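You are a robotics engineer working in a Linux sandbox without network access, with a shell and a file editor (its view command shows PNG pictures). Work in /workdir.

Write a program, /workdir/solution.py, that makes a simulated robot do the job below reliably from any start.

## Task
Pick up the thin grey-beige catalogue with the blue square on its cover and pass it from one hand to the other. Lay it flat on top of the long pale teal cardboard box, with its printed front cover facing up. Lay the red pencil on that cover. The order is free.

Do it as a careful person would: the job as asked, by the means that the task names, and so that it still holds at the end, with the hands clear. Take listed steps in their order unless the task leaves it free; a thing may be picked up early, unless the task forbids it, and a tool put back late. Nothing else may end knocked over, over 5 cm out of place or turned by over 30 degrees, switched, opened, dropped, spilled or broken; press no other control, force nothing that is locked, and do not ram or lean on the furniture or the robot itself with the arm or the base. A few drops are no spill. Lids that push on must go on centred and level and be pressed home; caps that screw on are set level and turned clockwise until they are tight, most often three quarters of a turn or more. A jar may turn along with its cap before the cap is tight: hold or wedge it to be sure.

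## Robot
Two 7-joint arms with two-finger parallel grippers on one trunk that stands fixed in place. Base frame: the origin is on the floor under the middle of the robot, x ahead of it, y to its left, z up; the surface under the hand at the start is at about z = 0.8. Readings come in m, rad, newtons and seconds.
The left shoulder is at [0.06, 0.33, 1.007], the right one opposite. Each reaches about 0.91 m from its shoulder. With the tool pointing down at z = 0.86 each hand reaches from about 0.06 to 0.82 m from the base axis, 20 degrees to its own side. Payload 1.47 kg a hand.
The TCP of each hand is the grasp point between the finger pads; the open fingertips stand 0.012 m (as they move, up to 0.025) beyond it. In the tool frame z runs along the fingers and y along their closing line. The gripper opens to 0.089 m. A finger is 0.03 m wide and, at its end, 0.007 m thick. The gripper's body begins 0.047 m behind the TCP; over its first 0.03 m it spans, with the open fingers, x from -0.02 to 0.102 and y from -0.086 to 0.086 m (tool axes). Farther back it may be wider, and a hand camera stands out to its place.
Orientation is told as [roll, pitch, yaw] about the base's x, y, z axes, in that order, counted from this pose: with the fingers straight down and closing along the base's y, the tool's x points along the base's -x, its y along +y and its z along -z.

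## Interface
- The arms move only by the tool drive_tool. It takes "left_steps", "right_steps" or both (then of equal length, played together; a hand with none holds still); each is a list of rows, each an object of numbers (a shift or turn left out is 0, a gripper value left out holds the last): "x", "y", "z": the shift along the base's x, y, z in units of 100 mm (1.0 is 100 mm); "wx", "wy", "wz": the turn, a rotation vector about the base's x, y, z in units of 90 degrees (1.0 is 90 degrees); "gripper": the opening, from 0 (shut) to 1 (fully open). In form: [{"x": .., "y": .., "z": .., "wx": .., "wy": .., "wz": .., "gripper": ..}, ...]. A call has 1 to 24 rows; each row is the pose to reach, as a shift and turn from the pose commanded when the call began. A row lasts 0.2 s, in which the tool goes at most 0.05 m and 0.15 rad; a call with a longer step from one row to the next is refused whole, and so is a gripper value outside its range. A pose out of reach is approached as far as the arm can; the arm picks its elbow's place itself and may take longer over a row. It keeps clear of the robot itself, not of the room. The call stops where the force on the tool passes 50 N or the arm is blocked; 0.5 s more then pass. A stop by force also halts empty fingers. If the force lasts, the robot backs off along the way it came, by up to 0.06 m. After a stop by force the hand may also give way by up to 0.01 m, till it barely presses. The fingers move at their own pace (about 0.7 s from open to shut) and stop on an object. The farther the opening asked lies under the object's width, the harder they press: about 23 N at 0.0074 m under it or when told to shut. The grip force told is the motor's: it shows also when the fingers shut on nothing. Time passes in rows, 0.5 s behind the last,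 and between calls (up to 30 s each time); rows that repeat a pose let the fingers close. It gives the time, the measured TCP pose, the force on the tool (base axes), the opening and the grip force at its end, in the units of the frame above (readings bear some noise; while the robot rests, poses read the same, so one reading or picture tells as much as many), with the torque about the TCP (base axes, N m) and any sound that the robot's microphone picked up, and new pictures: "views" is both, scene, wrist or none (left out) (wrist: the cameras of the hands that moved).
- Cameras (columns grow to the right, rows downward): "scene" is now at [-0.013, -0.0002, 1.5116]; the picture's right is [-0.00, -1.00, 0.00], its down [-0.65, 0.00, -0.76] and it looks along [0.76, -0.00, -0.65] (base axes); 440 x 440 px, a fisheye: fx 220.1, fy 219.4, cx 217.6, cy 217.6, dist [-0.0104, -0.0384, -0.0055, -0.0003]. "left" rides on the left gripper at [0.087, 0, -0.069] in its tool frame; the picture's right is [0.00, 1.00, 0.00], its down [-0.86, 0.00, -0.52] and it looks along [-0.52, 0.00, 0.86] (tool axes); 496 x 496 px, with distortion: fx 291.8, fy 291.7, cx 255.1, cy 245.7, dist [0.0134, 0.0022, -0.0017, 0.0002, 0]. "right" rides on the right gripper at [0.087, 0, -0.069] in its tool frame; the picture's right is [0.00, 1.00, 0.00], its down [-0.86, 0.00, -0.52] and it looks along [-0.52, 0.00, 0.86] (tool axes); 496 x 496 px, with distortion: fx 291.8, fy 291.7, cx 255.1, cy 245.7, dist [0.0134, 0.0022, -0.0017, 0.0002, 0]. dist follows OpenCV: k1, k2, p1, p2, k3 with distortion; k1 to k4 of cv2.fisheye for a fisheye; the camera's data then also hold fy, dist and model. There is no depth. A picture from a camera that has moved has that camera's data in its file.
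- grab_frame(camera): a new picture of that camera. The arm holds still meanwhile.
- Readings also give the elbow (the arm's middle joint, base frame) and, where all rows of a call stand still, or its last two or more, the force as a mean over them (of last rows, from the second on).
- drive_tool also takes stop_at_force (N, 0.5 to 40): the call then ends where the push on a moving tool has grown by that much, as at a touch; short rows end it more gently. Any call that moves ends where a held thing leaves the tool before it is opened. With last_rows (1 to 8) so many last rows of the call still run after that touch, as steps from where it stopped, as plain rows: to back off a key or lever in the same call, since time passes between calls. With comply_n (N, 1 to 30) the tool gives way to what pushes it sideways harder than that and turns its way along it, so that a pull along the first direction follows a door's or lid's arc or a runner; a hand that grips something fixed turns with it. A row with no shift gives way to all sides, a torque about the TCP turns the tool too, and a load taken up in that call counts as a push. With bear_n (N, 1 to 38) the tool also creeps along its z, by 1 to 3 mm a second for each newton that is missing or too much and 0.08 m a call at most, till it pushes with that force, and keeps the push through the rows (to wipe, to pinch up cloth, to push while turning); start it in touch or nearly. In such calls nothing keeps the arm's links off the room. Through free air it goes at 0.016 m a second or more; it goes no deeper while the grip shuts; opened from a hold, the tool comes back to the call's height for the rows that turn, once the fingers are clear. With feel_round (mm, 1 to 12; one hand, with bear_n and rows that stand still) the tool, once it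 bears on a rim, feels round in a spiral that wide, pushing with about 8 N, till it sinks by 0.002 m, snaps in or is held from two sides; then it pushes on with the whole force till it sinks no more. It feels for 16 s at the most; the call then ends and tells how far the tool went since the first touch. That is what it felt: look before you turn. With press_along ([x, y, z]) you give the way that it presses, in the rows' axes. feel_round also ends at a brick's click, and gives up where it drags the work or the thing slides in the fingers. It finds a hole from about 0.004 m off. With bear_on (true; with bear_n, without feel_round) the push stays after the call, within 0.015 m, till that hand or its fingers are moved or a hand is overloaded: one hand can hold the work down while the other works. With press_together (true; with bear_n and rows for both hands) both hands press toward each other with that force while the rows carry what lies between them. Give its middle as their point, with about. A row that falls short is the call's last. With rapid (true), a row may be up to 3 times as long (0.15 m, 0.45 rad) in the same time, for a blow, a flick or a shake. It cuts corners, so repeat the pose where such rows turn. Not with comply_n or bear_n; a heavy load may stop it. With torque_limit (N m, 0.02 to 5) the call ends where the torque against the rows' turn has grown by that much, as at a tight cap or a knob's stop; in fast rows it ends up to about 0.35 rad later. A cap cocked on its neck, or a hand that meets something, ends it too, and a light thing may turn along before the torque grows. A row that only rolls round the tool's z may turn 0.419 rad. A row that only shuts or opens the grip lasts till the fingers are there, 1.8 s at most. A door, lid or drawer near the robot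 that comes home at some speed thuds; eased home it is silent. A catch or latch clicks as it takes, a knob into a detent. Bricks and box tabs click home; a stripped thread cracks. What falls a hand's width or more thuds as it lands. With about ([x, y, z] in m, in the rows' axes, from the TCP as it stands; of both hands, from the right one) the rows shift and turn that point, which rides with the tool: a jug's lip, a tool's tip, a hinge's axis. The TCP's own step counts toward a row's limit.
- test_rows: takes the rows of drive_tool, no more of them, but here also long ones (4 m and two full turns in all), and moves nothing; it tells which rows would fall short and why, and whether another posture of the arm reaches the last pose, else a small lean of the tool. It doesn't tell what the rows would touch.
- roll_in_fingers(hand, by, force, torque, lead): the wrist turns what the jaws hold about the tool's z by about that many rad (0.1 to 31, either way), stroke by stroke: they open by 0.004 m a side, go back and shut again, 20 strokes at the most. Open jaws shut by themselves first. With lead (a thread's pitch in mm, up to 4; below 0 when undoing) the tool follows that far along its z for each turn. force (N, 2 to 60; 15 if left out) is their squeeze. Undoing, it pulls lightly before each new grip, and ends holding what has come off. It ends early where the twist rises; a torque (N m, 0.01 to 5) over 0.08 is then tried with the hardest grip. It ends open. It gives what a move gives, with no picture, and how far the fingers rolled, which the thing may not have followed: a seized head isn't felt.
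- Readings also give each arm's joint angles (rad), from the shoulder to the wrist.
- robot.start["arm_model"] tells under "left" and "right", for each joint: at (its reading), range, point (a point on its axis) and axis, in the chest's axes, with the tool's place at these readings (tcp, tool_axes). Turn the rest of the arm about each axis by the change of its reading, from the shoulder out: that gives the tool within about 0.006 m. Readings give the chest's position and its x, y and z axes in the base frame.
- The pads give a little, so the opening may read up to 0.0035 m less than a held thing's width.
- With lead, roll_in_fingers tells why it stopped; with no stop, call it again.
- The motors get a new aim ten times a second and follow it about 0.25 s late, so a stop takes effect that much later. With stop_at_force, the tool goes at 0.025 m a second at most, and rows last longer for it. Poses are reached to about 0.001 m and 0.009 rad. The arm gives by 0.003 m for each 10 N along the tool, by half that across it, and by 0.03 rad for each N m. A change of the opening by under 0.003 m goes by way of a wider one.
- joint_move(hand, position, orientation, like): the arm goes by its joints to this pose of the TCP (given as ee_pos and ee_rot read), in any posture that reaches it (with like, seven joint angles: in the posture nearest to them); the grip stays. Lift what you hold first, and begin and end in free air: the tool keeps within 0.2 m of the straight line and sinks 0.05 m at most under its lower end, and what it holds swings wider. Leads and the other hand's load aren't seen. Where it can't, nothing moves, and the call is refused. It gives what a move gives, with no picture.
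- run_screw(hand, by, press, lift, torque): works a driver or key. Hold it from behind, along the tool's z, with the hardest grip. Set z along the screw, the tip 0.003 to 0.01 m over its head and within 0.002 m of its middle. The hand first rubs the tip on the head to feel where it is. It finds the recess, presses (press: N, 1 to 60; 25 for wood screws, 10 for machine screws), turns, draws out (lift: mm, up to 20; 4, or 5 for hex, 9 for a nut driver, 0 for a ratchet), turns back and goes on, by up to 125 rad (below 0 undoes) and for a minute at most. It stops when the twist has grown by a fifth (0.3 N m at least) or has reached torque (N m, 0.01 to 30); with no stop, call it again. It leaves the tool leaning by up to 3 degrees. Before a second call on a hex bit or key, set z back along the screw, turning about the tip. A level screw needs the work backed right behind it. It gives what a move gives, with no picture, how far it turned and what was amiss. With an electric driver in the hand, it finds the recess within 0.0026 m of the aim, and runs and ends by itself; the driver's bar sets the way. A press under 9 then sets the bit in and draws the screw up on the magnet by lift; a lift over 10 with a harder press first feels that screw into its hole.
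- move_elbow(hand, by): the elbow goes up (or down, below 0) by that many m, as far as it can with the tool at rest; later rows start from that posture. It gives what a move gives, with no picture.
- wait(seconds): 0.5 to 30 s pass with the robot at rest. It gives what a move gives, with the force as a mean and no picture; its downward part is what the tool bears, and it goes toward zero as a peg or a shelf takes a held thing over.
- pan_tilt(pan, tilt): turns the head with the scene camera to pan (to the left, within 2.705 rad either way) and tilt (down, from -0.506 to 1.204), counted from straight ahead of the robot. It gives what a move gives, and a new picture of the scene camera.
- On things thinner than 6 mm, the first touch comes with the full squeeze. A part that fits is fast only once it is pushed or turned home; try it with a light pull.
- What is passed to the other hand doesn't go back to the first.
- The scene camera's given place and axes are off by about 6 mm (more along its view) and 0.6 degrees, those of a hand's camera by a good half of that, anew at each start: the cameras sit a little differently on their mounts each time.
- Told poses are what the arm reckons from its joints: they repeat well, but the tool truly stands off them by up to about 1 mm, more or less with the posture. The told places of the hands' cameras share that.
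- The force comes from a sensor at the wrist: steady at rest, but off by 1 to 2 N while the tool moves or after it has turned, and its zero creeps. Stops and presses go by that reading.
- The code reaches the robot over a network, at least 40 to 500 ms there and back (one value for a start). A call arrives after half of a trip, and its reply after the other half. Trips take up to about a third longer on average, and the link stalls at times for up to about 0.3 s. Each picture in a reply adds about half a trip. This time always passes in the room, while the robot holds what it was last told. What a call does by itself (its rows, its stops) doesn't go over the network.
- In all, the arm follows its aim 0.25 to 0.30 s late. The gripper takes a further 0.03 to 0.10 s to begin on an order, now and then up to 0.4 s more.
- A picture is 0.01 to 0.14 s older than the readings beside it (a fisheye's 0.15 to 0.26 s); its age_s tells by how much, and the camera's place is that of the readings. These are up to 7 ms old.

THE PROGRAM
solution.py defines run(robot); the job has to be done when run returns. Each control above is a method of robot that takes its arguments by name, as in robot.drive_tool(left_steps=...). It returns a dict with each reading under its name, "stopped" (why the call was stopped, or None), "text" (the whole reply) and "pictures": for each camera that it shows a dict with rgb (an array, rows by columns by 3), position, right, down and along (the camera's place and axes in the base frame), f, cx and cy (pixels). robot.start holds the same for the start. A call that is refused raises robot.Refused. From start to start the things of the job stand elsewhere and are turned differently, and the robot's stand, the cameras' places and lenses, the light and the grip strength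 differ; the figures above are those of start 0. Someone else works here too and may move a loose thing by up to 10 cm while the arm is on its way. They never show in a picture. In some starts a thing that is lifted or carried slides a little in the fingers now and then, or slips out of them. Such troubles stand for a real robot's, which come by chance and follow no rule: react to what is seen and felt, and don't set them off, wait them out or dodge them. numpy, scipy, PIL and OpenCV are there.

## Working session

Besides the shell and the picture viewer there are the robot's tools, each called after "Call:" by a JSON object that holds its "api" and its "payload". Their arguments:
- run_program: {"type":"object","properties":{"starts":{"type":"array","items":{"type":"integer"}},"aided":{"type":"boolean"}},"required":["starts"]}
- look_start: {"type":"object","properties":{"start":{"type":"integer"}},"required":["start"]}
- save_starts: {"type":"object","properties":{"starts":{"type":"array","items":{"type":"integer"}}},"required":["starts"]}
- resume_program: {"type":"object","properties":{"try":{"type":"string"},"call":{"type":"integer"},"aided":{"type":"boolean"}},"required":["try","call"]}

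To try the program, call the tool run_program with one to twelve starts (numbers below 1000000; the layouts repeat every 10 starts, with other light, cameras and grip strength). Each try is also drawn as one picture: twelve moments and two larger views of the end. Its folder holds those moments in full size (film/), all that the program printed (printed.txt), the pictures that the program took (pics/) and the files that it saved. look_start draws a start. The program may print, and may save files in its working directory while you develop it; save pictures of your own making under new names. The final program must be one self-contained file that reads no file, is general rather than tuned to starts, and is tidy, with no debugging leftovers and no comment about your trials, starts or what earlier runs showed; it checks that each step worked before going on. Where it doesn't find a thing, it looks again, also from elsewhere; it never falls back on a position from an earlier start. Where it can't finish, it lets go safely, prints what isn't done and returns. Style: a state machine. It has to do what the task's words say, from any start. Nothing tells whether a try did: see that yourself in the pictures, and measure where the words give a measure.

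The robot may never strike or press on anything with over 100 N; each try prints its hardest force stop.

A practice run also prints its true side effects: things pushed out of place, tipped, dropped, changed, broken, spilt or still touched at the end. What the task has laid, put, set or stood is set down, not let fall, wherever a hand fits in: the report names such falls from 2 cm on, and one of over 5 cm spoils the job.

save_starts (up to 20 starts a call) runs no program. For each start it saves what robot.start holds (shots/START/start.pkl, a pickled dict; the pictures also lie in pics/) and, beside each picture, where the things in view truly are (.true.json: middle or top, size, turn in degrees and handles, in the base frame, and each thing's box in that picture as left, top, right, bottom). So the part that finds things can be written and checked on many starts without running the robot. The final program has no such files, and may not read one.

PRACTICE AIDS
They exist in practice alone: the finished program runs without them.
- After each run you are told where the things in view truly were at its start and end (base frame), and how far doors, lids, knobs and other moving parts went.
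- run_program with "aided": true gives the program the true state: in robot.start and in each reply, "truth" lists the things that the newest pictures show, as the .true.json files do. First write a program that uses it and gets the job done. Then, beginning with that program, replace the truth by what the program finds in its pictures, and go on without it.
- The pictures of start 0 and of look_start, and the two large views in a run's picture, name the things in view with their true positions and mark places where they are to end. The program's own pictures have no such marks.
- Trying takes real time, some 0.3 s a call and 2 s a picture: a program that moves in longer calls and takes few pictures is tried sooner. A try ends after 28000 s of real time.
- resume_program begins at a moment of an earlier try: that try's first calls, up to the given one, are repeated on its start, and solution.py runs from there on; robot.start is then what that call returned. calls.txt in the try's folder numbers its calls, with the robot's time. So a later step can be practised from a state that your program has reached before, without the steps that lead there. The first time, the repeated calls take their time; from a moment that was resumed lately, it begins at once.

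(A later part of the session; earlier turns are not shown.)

Call:
{"api": "run_program", "payload": {"starts": [20380,31471,42562,53653,64744,75835,86926,97017,108108,219299,330381,441478], "aided": false}}

```text
start 20380: the program ran to its end; ended at 180 s after 95 calls; force stops 0; side effects: none; picture: runs/029_start20380/film.png
truly, at the start (base frame, m): spares catalogue middle [0.367, -0.104, 0.805], turned 165.0 degrees; buttonhole kit box lid middle [0.37, 0.22, 0.834], turned -90.0 degrees; pencil middle [0.457, -0.324, 0.804], turned -69.0 degrees; leather tab middle [0.61, 0.215, 0.801], turned -83.0 degrees; leather strap middle [0.625, 0.275, 0.801], turned -95.0 degrees; heavy thread spool middle [0.72, 0.175, 0.822], turned -90.0 degrees; leather panel middle [0.62, -0.25, 0.801], turned -87.0 degrees; leather wax tin middle [0.61, -0.4, 0.811], turned -90.0 degrees; leather strap middle [0.63, 0.335, 0.801], turned -86.0 degrees; empty bobbin middle [0.76, 0.258, 0.809], turned -90.0 degrees; bobbin tray middle [0.76, 0.29, 0.806], turned -94.0 degrees; sponge middle [0.62, -0.53, 0.816]
truly, at the end (base frame, m): spares catalogue middle [0.37, 0.221, 0.868], turned -89.0 degrees; buttonhole kit box lid middle [0.37, 0.22, 0.834], turned -90.0 degrees; pencil middle [0.367, 0.213, 0.878], turned -89.0 degrees; leather wax tin middle [0.61, -0.4, 0.811], turned -90.0 degrees; leather strap middle [0.63, 0.335, 0.801], turned -86.0 degrees; sponge middle [0.62, -0.53, 0.816]; leather strap middle [0.625, 0.275, 0.801], turned -95.0 degrees; leather tab middle [0.61, 0.215, 0.801], turned -83.0 degrees; leather panel middle [0.62, -0.25, 0.801], turned -87.0 degrees
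truly, parts that move: knee lever turns from 0 (shut) to 12 (open) degrees: -0 at the start, -0 to -0 on the way, -0 at the end
Done: the catalogue was passed and lies on the box, with the pencil on its cover.

start 31471: the program ran to its end; ended at 251 s after 108 calls; force stops 0; side effects: none; picture: runs/029_start31471/film.png
truly, at the start (base frame, m): spares catalogue middle [0.346, -0.174, 0.805], turned 86.0 degrees; buttonhole kit box lid middle [0.37, 0.17, 0.834], turned -90.0 degrees; pencil middle [0.465, -0.448, 0.804], turned -92.0 degrees; leather tab middle [0.61, 0.165, 0.801], turned -83.0 degrees; leather wax tin middle [0.61, -0.45, 0.811], turned -90.0 degrees; heavy thread spool middle [0.72, 0.125, 0.822], turned -90.0 degrees; leather strap middle [0.625, 0.225, 0.801], turned -95.0 degrees; leather panel middle [0.62, -0.3, 0.801], turned -87.0 degrees; sponge middle [0.62, -0.58, 0.816]; leather strap middle [0.63, 0.285, 0.801], turned -86.0 degrees; empty bobbin middle [0.76, 0.208, 0.809], turned -90.0 degrees
truly, at the end (base frame, m): spares catalogue middle [0.37, 0.164, 0.868], turned 89.0 degrees; buttonhole kit box lid middle [0.37, 0.17, 0.834], turned -90.0 degrees; pencil middle [0.371, 0.158, 0.878], turned -91.0 degrees; leather wax tin middle [0.61, -0.45, 0.811], turned -90.0 degrees; leather strap middle [0.63, 0.285, 0.801], turned -86.0 degrees; leather panel middle [0.62, -0.3, 0.801], turned -87.0 degrees; sponge middle [0.62, -0.58, 0.816]; leather strap middle [0.625, 0.225, 0.801], turned -95.0 degrees
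truly, parts that move: knee lever turns from 0 (shut) to 12 (open) degrees: -0 at the start, -0 to -0 on the way, -0 at the end
Done: the catalogue was passed and lies on the box, with the pencil on its cover.

start 42562: the program ran to its end; ended at 370 s after 171 calls; force stops 0; side effects: none; picture: runs/029_start42562/film.png
truly, at the start (base frame, m): spares catalogue middle [0.322, -0.074, 0.805], turned 179.0 degrees; buttonhole kit box lid middle [0.32, 0.22, 0.834], turned -90.0 degrees; pencil middle [0.401, -0.226, 0.804], turned -26.0 degrees; leather tab middle [0.56, 0.215, 0.801], turned -83.0 degrees; leather panel middle [0.57, -0.25, 0.801], turned -87.0 degrees; leather strap middle [0.575, 0.275, 0.801], turned -95.0 degrees; heavy thread spool middle [0.67, 0.175, 0.822], turned -90.0 degrees; leather strap middle [0.58, 0.335, 0.801], turned -86.0 degrees; leather wax tin middle [0.56, -0.4, 0.811], turned -90.0 degrees; empty bobbin middle [0.71, 0.258, 0.809], turned -90.0 degrees; empty bobbin middle [0.71, 0.29, 0.809], turned -90.0 degrees; nail brush middle [0.72, -0.23, 0.817], turned -85.0 degrees; bobbin tray middle [0.71, 0.29, 0.806], turned -94.0 degrees; dip dish middle [0.72, -0.37, 0.815], turned -90.0 degrees; sponge middle [0.57, -0.53, 0.816]
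truly, at the end (base frame, m): spares catalogue middle [0.317, 0.214, 0.868], turned -88.0 degrees; buttonhole kit box lid middle [0.32, 0.22, 0.834], turned -90.0 degrees; pencil middle [0.311, 0.21, 0.878], turned -88.0 degrees; leather wax tin middle [0.56, -0.4, 0.811], turned -90.0 degrees; leather strap middle [0.58, 0.335, 0.801], turned -86.0 degrees; sponge middle [0.57, -0.53, 0.816]; leather strap middle [0.575, 0.275, 0.801], turned -95.0 degrees; leather tab middle [0.56, 0.215, 0.801], turned -83.0 degrees; leather panel middle [0.57, -0.25, 0.801], turned -87.0 degrees
truly, parts that move: knee lever turns from 0 (shut) to 12 (open) degrees: -0 at the start, -0 to -0 on the way, -0 at the end
carry: the right hand has no good hold of the catalogue
Done: the catalogue was passed and lies on the box, with the pencil on its cover.

start 53653: the program ran to its end; ended at 192 s after 97 calls; force stops 0; side effects: none; picture: runs/029_start53653/film.png
truly, at the start (base frame, m): spares catalogue middle [0.319, -0.109, 0.805], turned -35.0 degrees; buttonhole kit box lid middle [0.32, 0.17, 0.834], turned -90.0 degrees; pencil middle [0.385, -0.441, 0.804], turned 28.0 degrees; leather tab middle [0.56, 0.165, 0.801], turned -83.0 degrees; heavy thread spool middle [0.67, 0.125, 0.822], turned -90.0 degrees; leather strap middle [0.575, 0.225, 0.801], turned -95.0 degrees; leather wax tin middle [0.56, -0.45, 0.811], turned -90.0 degrees; leather panel middle [0.57, -0.3, 0.801], turned -87.0 degrees; leather strap middle [0.58, 0.285, 0.801], turned -86.0 degrees; sponge middle [0.57, -0.58, 0.816]; bobbin tray middle [0.71, 0.24, 0.806], turned -94.0 degrees; full bobbin middle [0.71, 0.272, 0.809], turned -90.0 degrees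; nail brush middle [0.72, -0.28, 0.817], turned -85.0 degrees; dip dish middle [0.72, -0.42, 0.815], turned -90.0 degrees
truly, at the end (base frame, m): spares catalogue middle [0.325, 0.167, 0.868], turned 90.0 degrees; buttonhole kit box lid middle [0.32, 0.17, 0.834], turned -90.0 degrees; pencil middle [0.327, 0.16, 0.878], turned -89.0 degrees; leather wax tin middle [0.56, -0.45, 0.811], turned -90.0 degrees; leather strap middle [0.58, 0.285, 0.801], turned -86.0 degrees; leather panel middle [0.57, -0.3, 0.801], turned -87.0 degrees; sponge middle [0.57, -0.58, 0.816]; leather strap middle [0.575, 0.225, 0.801], turned -95.0 degrees; leather tab middle [0.56, 0.165, 0.801], turned -83.0 degrees
truly, parts that move: knee lever turns from 0 (shut) to 12 (open) degrees: -0 at the start, -0 to -0 on the way, -0 at the end
Done: the catalogue was passed and lies on the box, with the pencil on its cover.

start 64744: the program ran to its end; ended at 294 s after 165 calls; force stops 0; side effects: none; picture: runs/029_start64744/film.png
truly, at the start (base frame, m): spares catalogue middle [0.317, -0.095, 0.805], turned 23.0 degrees; buttonhole kit box lid middle [0.32, 0.22, 0.834], turned -90.0 degrees; pencil middle [0.419, -0.388, 0.804], turned 64.0 degrees; leather panel middle [0.57, -0.25, 0.801], turned -87.0 degrees; leather tab middle [0.56, 0.215, 0.801], turned -83.0 degrees; leather wax tin middle [0.56, -0.4, 0.811], turned -90.0 degrees; heavy thread spool middle [0.67, 0.175, 0.822], turned -90.0 degrees; leather strap middle [0.575, 0.275, 0.801], turned -95.0 degrees; sponge middle [0.57, -0.53, 0.816]; leather strap middle [0.58, 0.335, 0.801], turned -86.0 degrees; nail brush middle [0.72, -0.23, 0.817], turned -85.0 degrees
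truly, at the end (base frame, m): spares catalogue middle [0.322, 0.215, 0.868], turned 90.0 degrees; buttonhole kit box lid middle [0.32, 0.22, 0.834], turned -90.0 degrees; pencil middle [0.319, 0.224, 0.878], turned 89.0 degrees; leather wax tin middle [0.56, -0.4, 0.811], turned -90.0 degrees; leather strap middle [0.58, 0.335, 0.801], turned -86.0 degrees; sponge middle [0.57, -0.53, 0.816]; leather strap middle [0.575, 0.275, 0.801], turned -95.0 degrees; leather panel middle [0.57, -0.25, 0.801], turned -87.0 degrees; leather tab middle [0.56, 0.215, 0.801], turned -83.0 degrees
truly, parts that move: knee lever turns from 0 (shut) to 12 (open) degrees: -0 at the start, -0 to -0 on the way, -0 at the end
lay_pencil: the right hand was stopped: stopped in row 11 (right hand): the held thing left the tool; the commanded pose is now the measured one
lay_pencil: the right hand was stopped: stopped in row 8 (right hand): the held thing left the tool; the commanded pose is now the measured one
Done: the catalogue was passed and lies on the box, with the pencil on its cover.

start 75835: the program ran to its end; ended at 208 s after 114 calls; force stops 0; side effects: none; picture: runs/029_start75835/film.png
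truly, at the start (base frame, m): spares catalogue middle [0.313, -0.024, 0.805], turned 169.0 degrees; buttonhole kit box lid middle [0.32, 0.22, 0.834], turned -90.0 degrees; pencil middle [0.308, -0.273, 0.804], turned 51.0 degrees; leather panel middle [0.57, -0.25, 0.801], turned -87.0 degrees; leather wax tin middle [0.56, -0.4, 0.811], turned -90.0 degrees; leather tab middle [0.56, 0.215, 0.801], turned -83.0 degrees; nail brush middle [0.72, -0.23, 0.817], turned -85.0 degrees; leather strap middle [0.575, 0.275, 0.801], turned -95.0 degrees; heavy thread spool middle [0.67, 0.175, 0.822], turned -90.0 degrees; dip dish middle [0.72, -0.37, 0.815], turned -90.0 degrees; leather strap middle [0.58, 0.335, 0.801], turned -86.0 degrees; sponge middle [0.57, -0.53, 0.816]
truly, at the end (base frame, m): spares catalogue middle [0.324, 0.222, 0.868], turned -90.0 degrees; buttonhole kit box lid middle [0.32, 0.22, 0.834], turned -90.0 degrees; pencil middle [0.324, 0.225, 0.878], turned 89.0 degrees; leather wax tin middle [0.56, -0.4, 0.811], turned -90.0 degrees; leather strap middle [0.58, 0.335, 0.801], turned -86.0 degrees; sponge middle [0.57, -0.53, 0.816]; leather strap middle [0.575, 0.275, 0.801], turned -95.0 degrees; leather panel middle [0.57, -0.25, 0.801], turned -87.0 degrees; leather tab middle [0.56, 0.215, 0.801], turned -83.0 degrees
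truly, parts that move: knee lever turns from 0 (shut) to 12 (open) degrees: -0 at the start, -0 to -0 on the way, -0 at the end
pick_pencil: the fingers met something above the pencil
Done: the catalogue was passed and lies on the box, with the pencil on its cover.

start 86926: the program ran to its end; ended at 209 s after 114 calls; force stops 0; side effects: none; picture: runs/029_start86926/film.png
truly, at the start (base frame, m): spares catalogue middle [0.304, -0.055, 0.805], turned 0.0 degrees; buttonhole kit box lid middle [0.32, 0.22, 0.834], turned -90.0 degrees; pencil middle [0.307, -0.246, 0.804], turned -51.0 degrees; leather panel middle [0.57, -0.25, 0.801], turned -87.0 degrees; leather tab middle [0.56, 0.215, 0.801], turned -83.0 degrees; leather wax tin middle [0.56, -0.4, 0.811], turned -90.0 degrees; leather strap middle [0.575, 0.275, 0.801], turned -95.0 degrees; nail brush middle [0.72, -0.23, 0.817], turned -85.0 degrees; leather strap middle [0.58, 0.335, 0.801], turned -86.0 degrees; heavy thread spool middle [0.67, 0.175, 0.822], turned -90.0 degrees; dip dish middle [0.72, -0.37, 0.815], turned -90.0 degrees
truly, at the end (base frame, m): spares catalogue middle [0.314, 0.219, 0.868], turned 90.0 degrees; buttonhole kit box lid middle [0.32, 0.22, 0.834], turned -90.0 degrees; pencil middle [0.312, 0.245, 0.878], turned -90.0 degrees; leather wax tin middle [0.56, -0.4, 0.811], turned -90.0 degrees; leather strap middle [0.58, 0.335, 0.801], turned -86.0 degrees; sponge middle [0.57, -0.53, 0.816]; leather strap middle [0.575, 0.275, 0.801], turned -95.0 degrees; leather tab middle [0.56, 0.215, 0.801], turned -83.0 degrees; leather panel middle [0.57, -0.25, 0.801], turned -87.0 degrees; full bobbin middle [0.71, 0.322, 0.809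], turned -90.0 degrees
truly, parts that move: knee lever turns from 0 (shut) to 12 (open) degrees: -0 at the start, -0 to -0 on the way, -0 at the end
pick_pencil: the fingers met something above the pencil
Done: the catalogue was passed and lies on the box, with the pencil on its cover.

start 97017: the program ran to its end; ended at 199 s after 93 calls; force stops 0; side effects: none; picture: runs/029_start97017/film.png
truly, at the start (base frame, m): spares catalogue middle [0.262, -0.162, 0.805], turned -173.0 degrees; buttonhole kit box lid middle [0.27, 0.22, 0.834], turned -90.0 degrees; pencil middle [0.428, -0.074, 0.804], turned -66.0 degrees; leather tab middle [0.51, 0.215, 0.801], turned -83.0 degrees; leather panel middle [0.52, -0.25, 0.801], turned -87.0 degrees; leather strap middle [0.525, 0.275, 0.801], turned -95.0 degrees; heavy thread spool middle [0.62, 0.175, 0.822], turned -90.0 degrees; leather strap middle [0.53, 0.335, 0.801], turned -86.0 degrees; leather wax tin middle [0.51, -0.4, 0.811], turned -90.0 degrees; empty bobbin middle [0.66, 0.258, 0.809], turned -90.0 degrees; nail brush middle [0.67, -0.23, 0.817], turned -85.0 degrees; empty bobbin middle [0.66, 0.29, 0.809], turned -90.0 degrees; bobbin tray middle [0.66, 0.29, 0.806], turned -94.0 degrees; full bobbin middle [0.66, 0.322, 0.809], turned -90.0 degrees; dip dish middle [0.67, -0.37, 0.815], turned -90.0 degrees; sponge middle [0.52, -0.53, 0.816]
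truly, at the end (base frame, m): spares catalogue middle [0.273, 0.222, 0.868], turned -90.0 degrees; buttonhole kit box lid middle [0.27, 0.22, 0.834], turned -90.0 degrees; pencil middle [0.275, 0.219, 0.878], turned -89.0 degrees; leather wax tin middle [0.51, -0.4, 0.811], turned -90.0 degrees; sponge middle [0.52, -0.53, 0.816]; leather strap middle [0.53, 0.335, 0.801], turned -86.0 degrees; leather strap middle [0.525, 0.275, 0.801], turned -95.0 degrees; leather panel middle [0.52, -0.25, 0.801], turned -87.0 degrees; leather tab middle [0.51, 0.215, 0.801], turned -83.0 degrees; full bobbin middle [0.66, 0.322, 0.809], turned -90.0 degrees; empty bobbin middle [0.66, 0.29, 0.809], turned -90.0 degrees; bobbin tray middle [0.66, 0.29, 0.806], turned -94.0 degrees; empty bobbin middle [0.66, 0.258, 0.809], turned -90.0 degrees; dip dish middle [0.67, -0.37, 0.815], turned -90.0 degrees; repair ticket middle [0.684, 0.515, 0.801], its own corners [[0.632, 0.547, 0.8], [0.637, 0.477, 0.8], [0.737, 0.484, 0.8], [0.732, 0.554, 0.8]], 100% lying open; heavy thread spool middle [0.62, 0.175, 0.822], turned -90.0 degrees
truly, parts that move: knee lever turns from 0 (shut) to 12 (open) degrees: -0 at the start, -0 to -0 on the way, -0 at the end
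Done: the catalogue was passed and lies on the box, with the pencil on its cover.

start 108108: the program ran to its end; ended at 198 s after 107 calls; force stops 0; side effects: none; picture: runs/029_start108108/film.png
truly, at the start (base frame, m): spares catalogue middle [0.305, -0.092, 0.805], turned 109.0 degrees; buttonhole kit box lid middle [0.32, 0.22, 0.834], turned -90.0 degrees; pencil middle [0.364, -0.281, 0.804], turned -175.0 degrees; leather panel middle [0.57, -0.25, 0.801], turned -87.0 degrees; leather wax tin middle [0.56, -0.4, 0.811], turned -90.0 degrees; leather tab middle [0.56, 0.215, 0.801], turned -83.0 degrees; leather strap middle [0.575, 0.275, 0.801], turned -95.0 degrees; nail brush middle [0.72, -0.23, 0.817], turned -85.0 degrees; heavy thread spool middle [0.67, 0.175, 0.822], turned -90.0 degrees; sponge middle [0.57, -0.53, 0.816]; dip dish middle [0.72, -0.37, 0.815], turned -90.0 degrees; leather strap middle [0.58, 0.335, 0.801], turned -86.0 degrees
truly, at the end (base frame, m): spares catalogue middle [0.326, 0.224, 0.868], turned 90.0 degrees; buttonhole kit box lid middle [0.32, 0.22, 0.834], turned -90.0 degrees; pencil middle [0.326, 0.233, 0.878], turned 91.0 degrees; leather wax tin middle [0.56, -0.4, 0.811], turned -90.0 degrees; leather strap middle [0.58, 0.335, 0.801], turned -86.0 degrees; sponge middle [0.57, -0.53, 0.816]; leather strap middle [0.575, 0.275, 0.801], turned -95.0 degrees; leather panel middle [0.57, -0.25, 0.801], turned -87.0 degrees; leather tab middle [0.56, 0.215, 0.801], turned -83.0 degrees
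truly, parts that move: knee lever turns from 0 (shut) to 12 (open) degrees: -0 at the start, -0 to -0 on the way, -0 at the end
Done: the catalogue was passed and lies on the box, with the pencil on its cover.

start 219299: the program ran to its end; ended at 204 s after 103 calls; force stops 0; side effects: none; picture: runs/029_start219299/film.png
truly, at the start (base frame, m): spares catalogue middle [0.36, -0.054, 0.805], turned 171.0 degrees; buttonhole kit box lid middle [0.37, 0.22, 0.834], turned -90.0 degrees; pencil middle [0.33, -0.304, 0.804], turned -135.0 degrees; leather wax tin middle [0.61, -0.4, 0.811], turned -90.0 degrees; leather panel middle [0.62, -0.25, 0.801], turned -87.0 degrees; sponge middle [0.62, -0.53, 0.816]; dip dish middle [0.77, -0.37, 0.815], turned -90.0 degrees; leather tab middle [0.61, 0.215, 0.801], turned -83.0 degrees; nail brush middle [0.77, -0.23, 0.817], turned -85.0 degrees; leather strap middle [0.625, 0.275, 0.801], turned -95.0 degrees; heavy thread spool middle [0.72, 0.175, 0.822], turned -90.0 degrees; leather strap middle [0.63, 0.335, 0.801], turned -86.0 degrees; sewing machine oil bottle middle [0.9, -0.37, 0.856], turned -90.0 degrees; empty bobbin middle [0.76, 0.258, 0.809], turned -90.0 degrees; art brush middle [0.84, -0.51, 0.805], turned -10.0 degrees; bobbin tray middle [0.76, 0.29, 0.806], turned -94.0 degrees
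truly, at the end (base frame, m): spares catalogue middle [0.38, 0.213, 0.868], turned -89.0 degrees; buttonhole kit box lid middle [0.37, 0.22, 0.834], turned -90.0 degrees; pencil middle [0.385, 0.205, 0.878], turned -88.0 degrees; leather wax tin middle [0.61, -0.4, 0.811], turned -90.0 degrees; leather strap middle [0.63, 0.335, 0.801], turned -86.0 degrees; sponge middle [0.62, -0.53, 0.816]; leather strap middle [0.625, 0.275, 0.801], turned -95.0 degrees; leather tab middle [0.61, 0.215, 0.801], turned -83.0 degrees; leather panel middle [0.62, -0.25, 0.801], turned -87.0 degrees
truly, parts that move: knee lever turns from 0 (shut) to 12 (open) degrees: -0 at the start, -0 to -0 on the way, -0 at the end
Done: the catalogue was passed and lies on the box, with the pencil on its cover.

start 330381: the program ran to its end; ended at 256 s after 130 calls; force stops 0; side effects: none; picture: runs/029_start330381/film.png
truly, at the start (base frame, m): spares catalogue middle [0.346, -0.175, 0.805], turned 86.0 degrees; buttonhole kit box lid middle [0.37, 0.17, 0.834], turned -90.0 degrees; pencil middle [0.465, -0.448, 0.804], turned -92.0 degrees; leather wax tin middle [0.61, -0.45, 0.811], turned -90.0 degrees; leather panel middle [0.62, -0.3, 0.801], turned -87.0 degrees; leather tab middle [0.61, 0.165, 0.801], turned -83.0 degrees; sponge middle [0.62, -0.58, 0.816]; leather strap middle [0.625, 0.225, 0.801], turned -95.0 degrees; heavy thread spool middle [0.72, 0.125, 0.822], turned -90.0 degrees
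truly, at the end (base frame, m): spares catalogue middle [0.371, 0.164, 0.868], turned 90.0 degrees; buttonhole kit box lid middle [0.37, 0.17, 0.834], turned -90.0 degrees; pencil middle [0.375, 0.163, 0.878], turned -90.0 degrees; leather wax tin middle [0.61, -0.45, 0.811], turned -90.0 degrees; leather strap middle [0.63, 0.285, 0.801], turned -86.0 degrees; leather panel middle [0.62, -0.3, 0.801], turned -87.0 degrees; sponge middle [0.62, -0.58, 0.816]; leather strap middle [0.625, 0.225, 0.801], turned -95.0 degrees
truly, parts that move: knee lever turns from 0 (shut) to 12 (open) degrees: -0 at the start, -0 to -0 on the way, -0 at the end
Done: the catalogue was passed and lies on the box, with the pencil on its cover.

start 441478: the program ran to its end; ended at 234 s after 121 calls; force stops 0; side effects: none; picture: runs/029_start441478/film.png
truly, at the start (base frame, m): spares catalogue middle [0.305, -0.092, 0.805], turned 109.0 degrees; buttonhole kit box lid middle [0.32, 0.22, 0.834], turned -90.0 degrees; pencil middle [0.364, -0.281, 0.804], turned -175.0 degrees; leather panel middle [0.57, -0.25, 0.801], turned -87.0 degrees; leather wax tin middle [0.56, -0.4, 0.811], turned -90.0 degrees; leather tab middle [0.56, 0.215, 0.801], turned -83.0 degrees; heavy thread spool middle [0.67, 0.175, 0.822], turned -90.0 degrees; leather strap middle [0.575, 0.275, 0.801], turned -95.0 degrees; nail brush middle [0.72, -0.23, 0.817], turned -85.0 degrees; dip dish middle [0.72, -0.37, 0.815], turned -90.0 degrees; leather strap middle [0.58, 0.335, 0.801], turned -86.0 degrees; sponge middle [0.57, -0.53, 0.816]; empty bobbin middle [0.71, 0.258, 0.809], turned -90.0 degrees; bobbin tray middle [0.71, 0.29, 0.806], turned -94.0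 degrees; sewing machine oil bottle middle [0.85, -0.37, 0.856], turned -90.0 degrees
truly, at the end (base frame, m): spares catalogue middle [0.327, 0.218, 0.868], turned 90.0 degrees; buttonhole kit box lid middle [0.32, 0.22, 0.834], turned -90.0 degrees; pencil middle [0.329, 0.228, 0.878], turned 90.0 degrees; leather wax tin middle [0.56, -0.4, 0.811], turned -90.0 degrees; leather strap middle [0.58, 0.335, 0.801], turned -86.0 degrees; sponge middle [0.57, -0.53, 0.816]; leather strap middle [0.575, 0.275, 0.801], turned -95.0 degrees; leather tab middle [0.56, 0.215, 0.801], turned -83.0 degrees; leather panel middle [0.57, -0.25, 0.801], turned -87.0 degrees
truly, parts that move: knee lever turns from 0 (shut) to 12 (open) degrees: -0 at the start, -0 to -0 on the way, -0 at the end
Done: the catalogue was passed and lies on the box, with the pencil on its cover.
```

```bash
cd /workdir && python - <<'EOF'
import glob, cv2, numpy as np, os
ims=[]
for d in sorted(glob.glob('runs/028_*')+glob.glob('runs/029_*')):
    im=cv2.imread(sorted(glob.glob(d+'/pics/*_left.png'))[-1])[60:300,100:400]
    im=cv2.resize(im,(200,160),interpolation=cv2.INTER_AREA)
    cv2.putText(im,d.split('start')[1],(3,14),0,0.5,(0,255,255),1)
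    ims.append(im)
cv2.imwrite('pics/ends_028_029.png',np.vstack([np.hstack(ims[i:i+6]) for i in range(0,24,6)]))
rows=[]
for s,cam,sl in ((75835,'right',slice(2,6)),(86926,'right',slice(2,6))):
    fs=sorted(glob.glob(f'runs/029_start{s}/pics/*_{cam}.png')); print(s,[os.path.basename(f) for f in fs])
    r=[]
    for f in fs[sl]:
        im=cv2.resize(cv2.imread(f),(250,250),interpolation=cv2.INTER_AREA); cv2.putText(im,f'{s} '+os.path.basename(f)[:3],(3,14),0,0.5,(0,255,255),1); r.append(im)
    rows.append(np.hstack(r))
cv2.imwrite('pics/m_above.png',np.vstack(rows))
cv2.imwrite('pics/m_42562.png',cv2.imread('runs/029_start42562/film.png')[:600])
EOF
md5sum solution.py runs/029_start42562/solution.py
```

```text
75835 ['000_right.png', '065_right.png', '092_right.png', '095_right.png', '116_right.png', '118_right.png', '123_right.png']
86926 ['000_right.png', '066_right.png', '093_right.png', '095_right.png', '117_right.png', '119_right.png', '124_right.png']
237d4e01d1f37919e366d78abb46ea37  solution.py
237d4e01d1f37919e366d78abb46ea37  runs/029_start42562/solution.py
```

View /workdir/pics/m_42562.png

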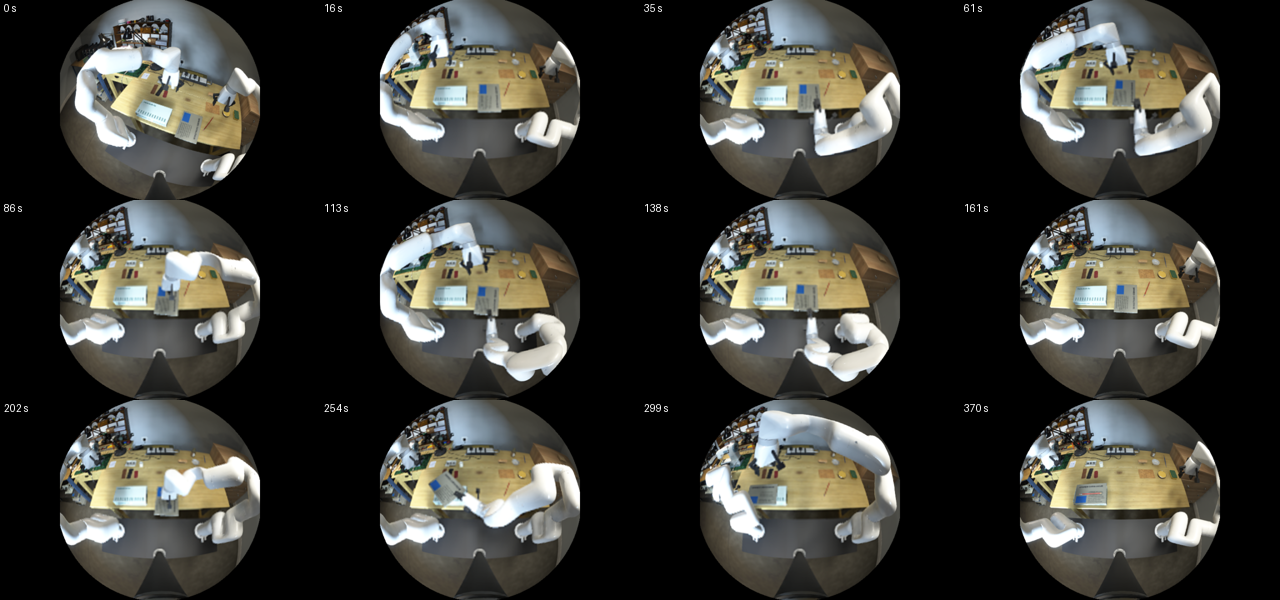

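View /workdir/pics/m_above.png

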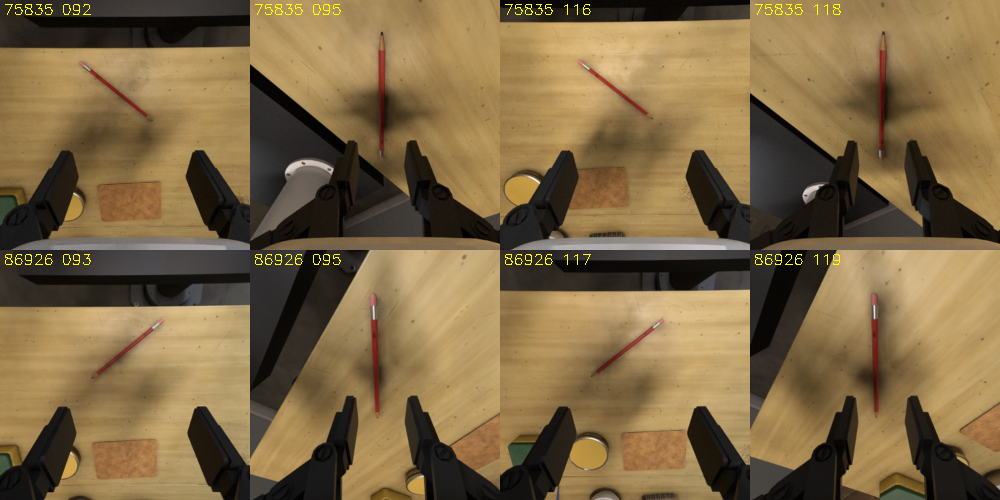

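View /workdir/pics/ends_028_029.png

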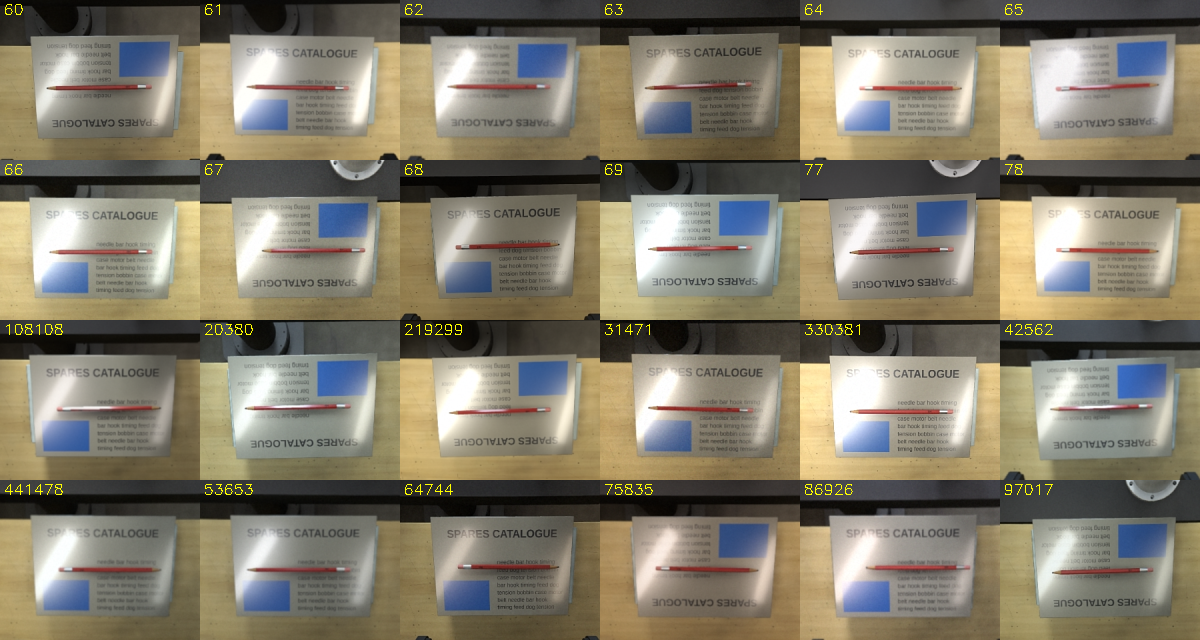

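```bash
cd /workdir && awk '$2>112 && $2<160 {printf "%s:%s:%s ", $1,$2,substr($4,1,5)}' runs/029_start42562/calls.txt; echo; cat runs/028_*/printed.txt runs/029_*/printed.txt | cut -c1-95 | sort | uniq -c; grep -n -E '^(import|from) ' solution.py; grep -n -i -E 'truth|open\(|imwrite|imread|pickle|start [0-9]|trial|debug|TODO' solution.py; grep -n '#' solution.py | cut -c1-130 | grep -v -- '-----'; md5sum solution.py dev/solution_v2.py
```

```text
46:112.8:drive 47:113.0:grab_ 48:118.5:drive 49:119.5:drive 50:123.1:drive 51:124.7:drive 52:126.4:drive 53:127.2:drive 54:128.1:drive 55:129.1:drive 56:130.0:drive 57:130.8:drive 58:138.1:drive 59:140.0:drive 60:141.1:drive 61:141.9:drive 62:142.8:drive 63:144.3:drive 64:145.5:drive 65:146.8:drive 66:151.1:drive 67:153.3:drive 68:157.9:joint 69:159.1:pan_t 
     24 Done: the catalogue was passed and lies on the box, with the pencil on its cover.
      1 carry: the right hand has no good hold of the catalogue
      2 lay_pencil: the right hand was stopped: stopped in row 11 (right hand): the held thing left the
      1 lay_pencil: the right hand was stopped: stopped in row 8 (right hand): the held thing left the 
      2 pick_pencil: the fingers met something above the pencil
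7:import cv2
8:import numpy as np
9:from numpy import pi, radians
10:from numpy.linalg import norm
11:from scipy import ndimage
12:from scipy.spatial.transform import Rotation
14:# The things
20:ON_TABLE, ON_BOX = TABLE + THICKNESS, BOX_TOP + THICKNESS   # the heights of the catalogue's cover
23:# The robot
26:TIP = 0.0245                              # the shut fingertips, beyond the TCP
27:WRIST = 0.247                             # the wrist, behind the TCP
28:CAMERA = np.array([0.087, 0.0, -0.069])   # the hand's camera, in the tool frame
118:DIRECTIONS = 18                          # edges and lines are sorted into this many directions
119:BLUE, WOOD, PALE, LINES = range(4)       # the maps of a TopView; LINES is the first of DIRECTIONS maps
121:BLUE_PATCH = Rect((-0.067, -0.048), 0.0, (0.082, 0.055))   # on the cover, in the catalogue's axes
341:BACK_OFF = 0.06                  # a level hand starts and ends this far behind its hold
343:TAKING_SIDE = radians(35)        # the end that the left hand takes, seen from the right hand
463:# Where each hand waits, out of the head's view of the things: TCP, yaw and joint angles.
466:# The right hand turns between pointing down and level on the line between these two.
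471:CARRY = 0.955   # at this height the knuckles of a level hand clear the box
626:        self.feel(tcp, force=4)   # the rest of the way frees a finger that lies underneath
631:PICK_VIEW, TOP_VIEW = (0.0, 0.1, 0.34), (0.0, 0.0, 0.34)   # camera places, counted from the thing looked at
647:        self.blocked = []   # holds on the catalogue that the right hand did not get to
689:    # ---- looking
744:    # ---- states
923:            # Allow for the lower finger having come down on the box's end.
237d4e01d1f37919e366d78abb46ea37  solution.py
237d4e01d1f37919e366d78abb46ea37  dev/solution_v2.py
```

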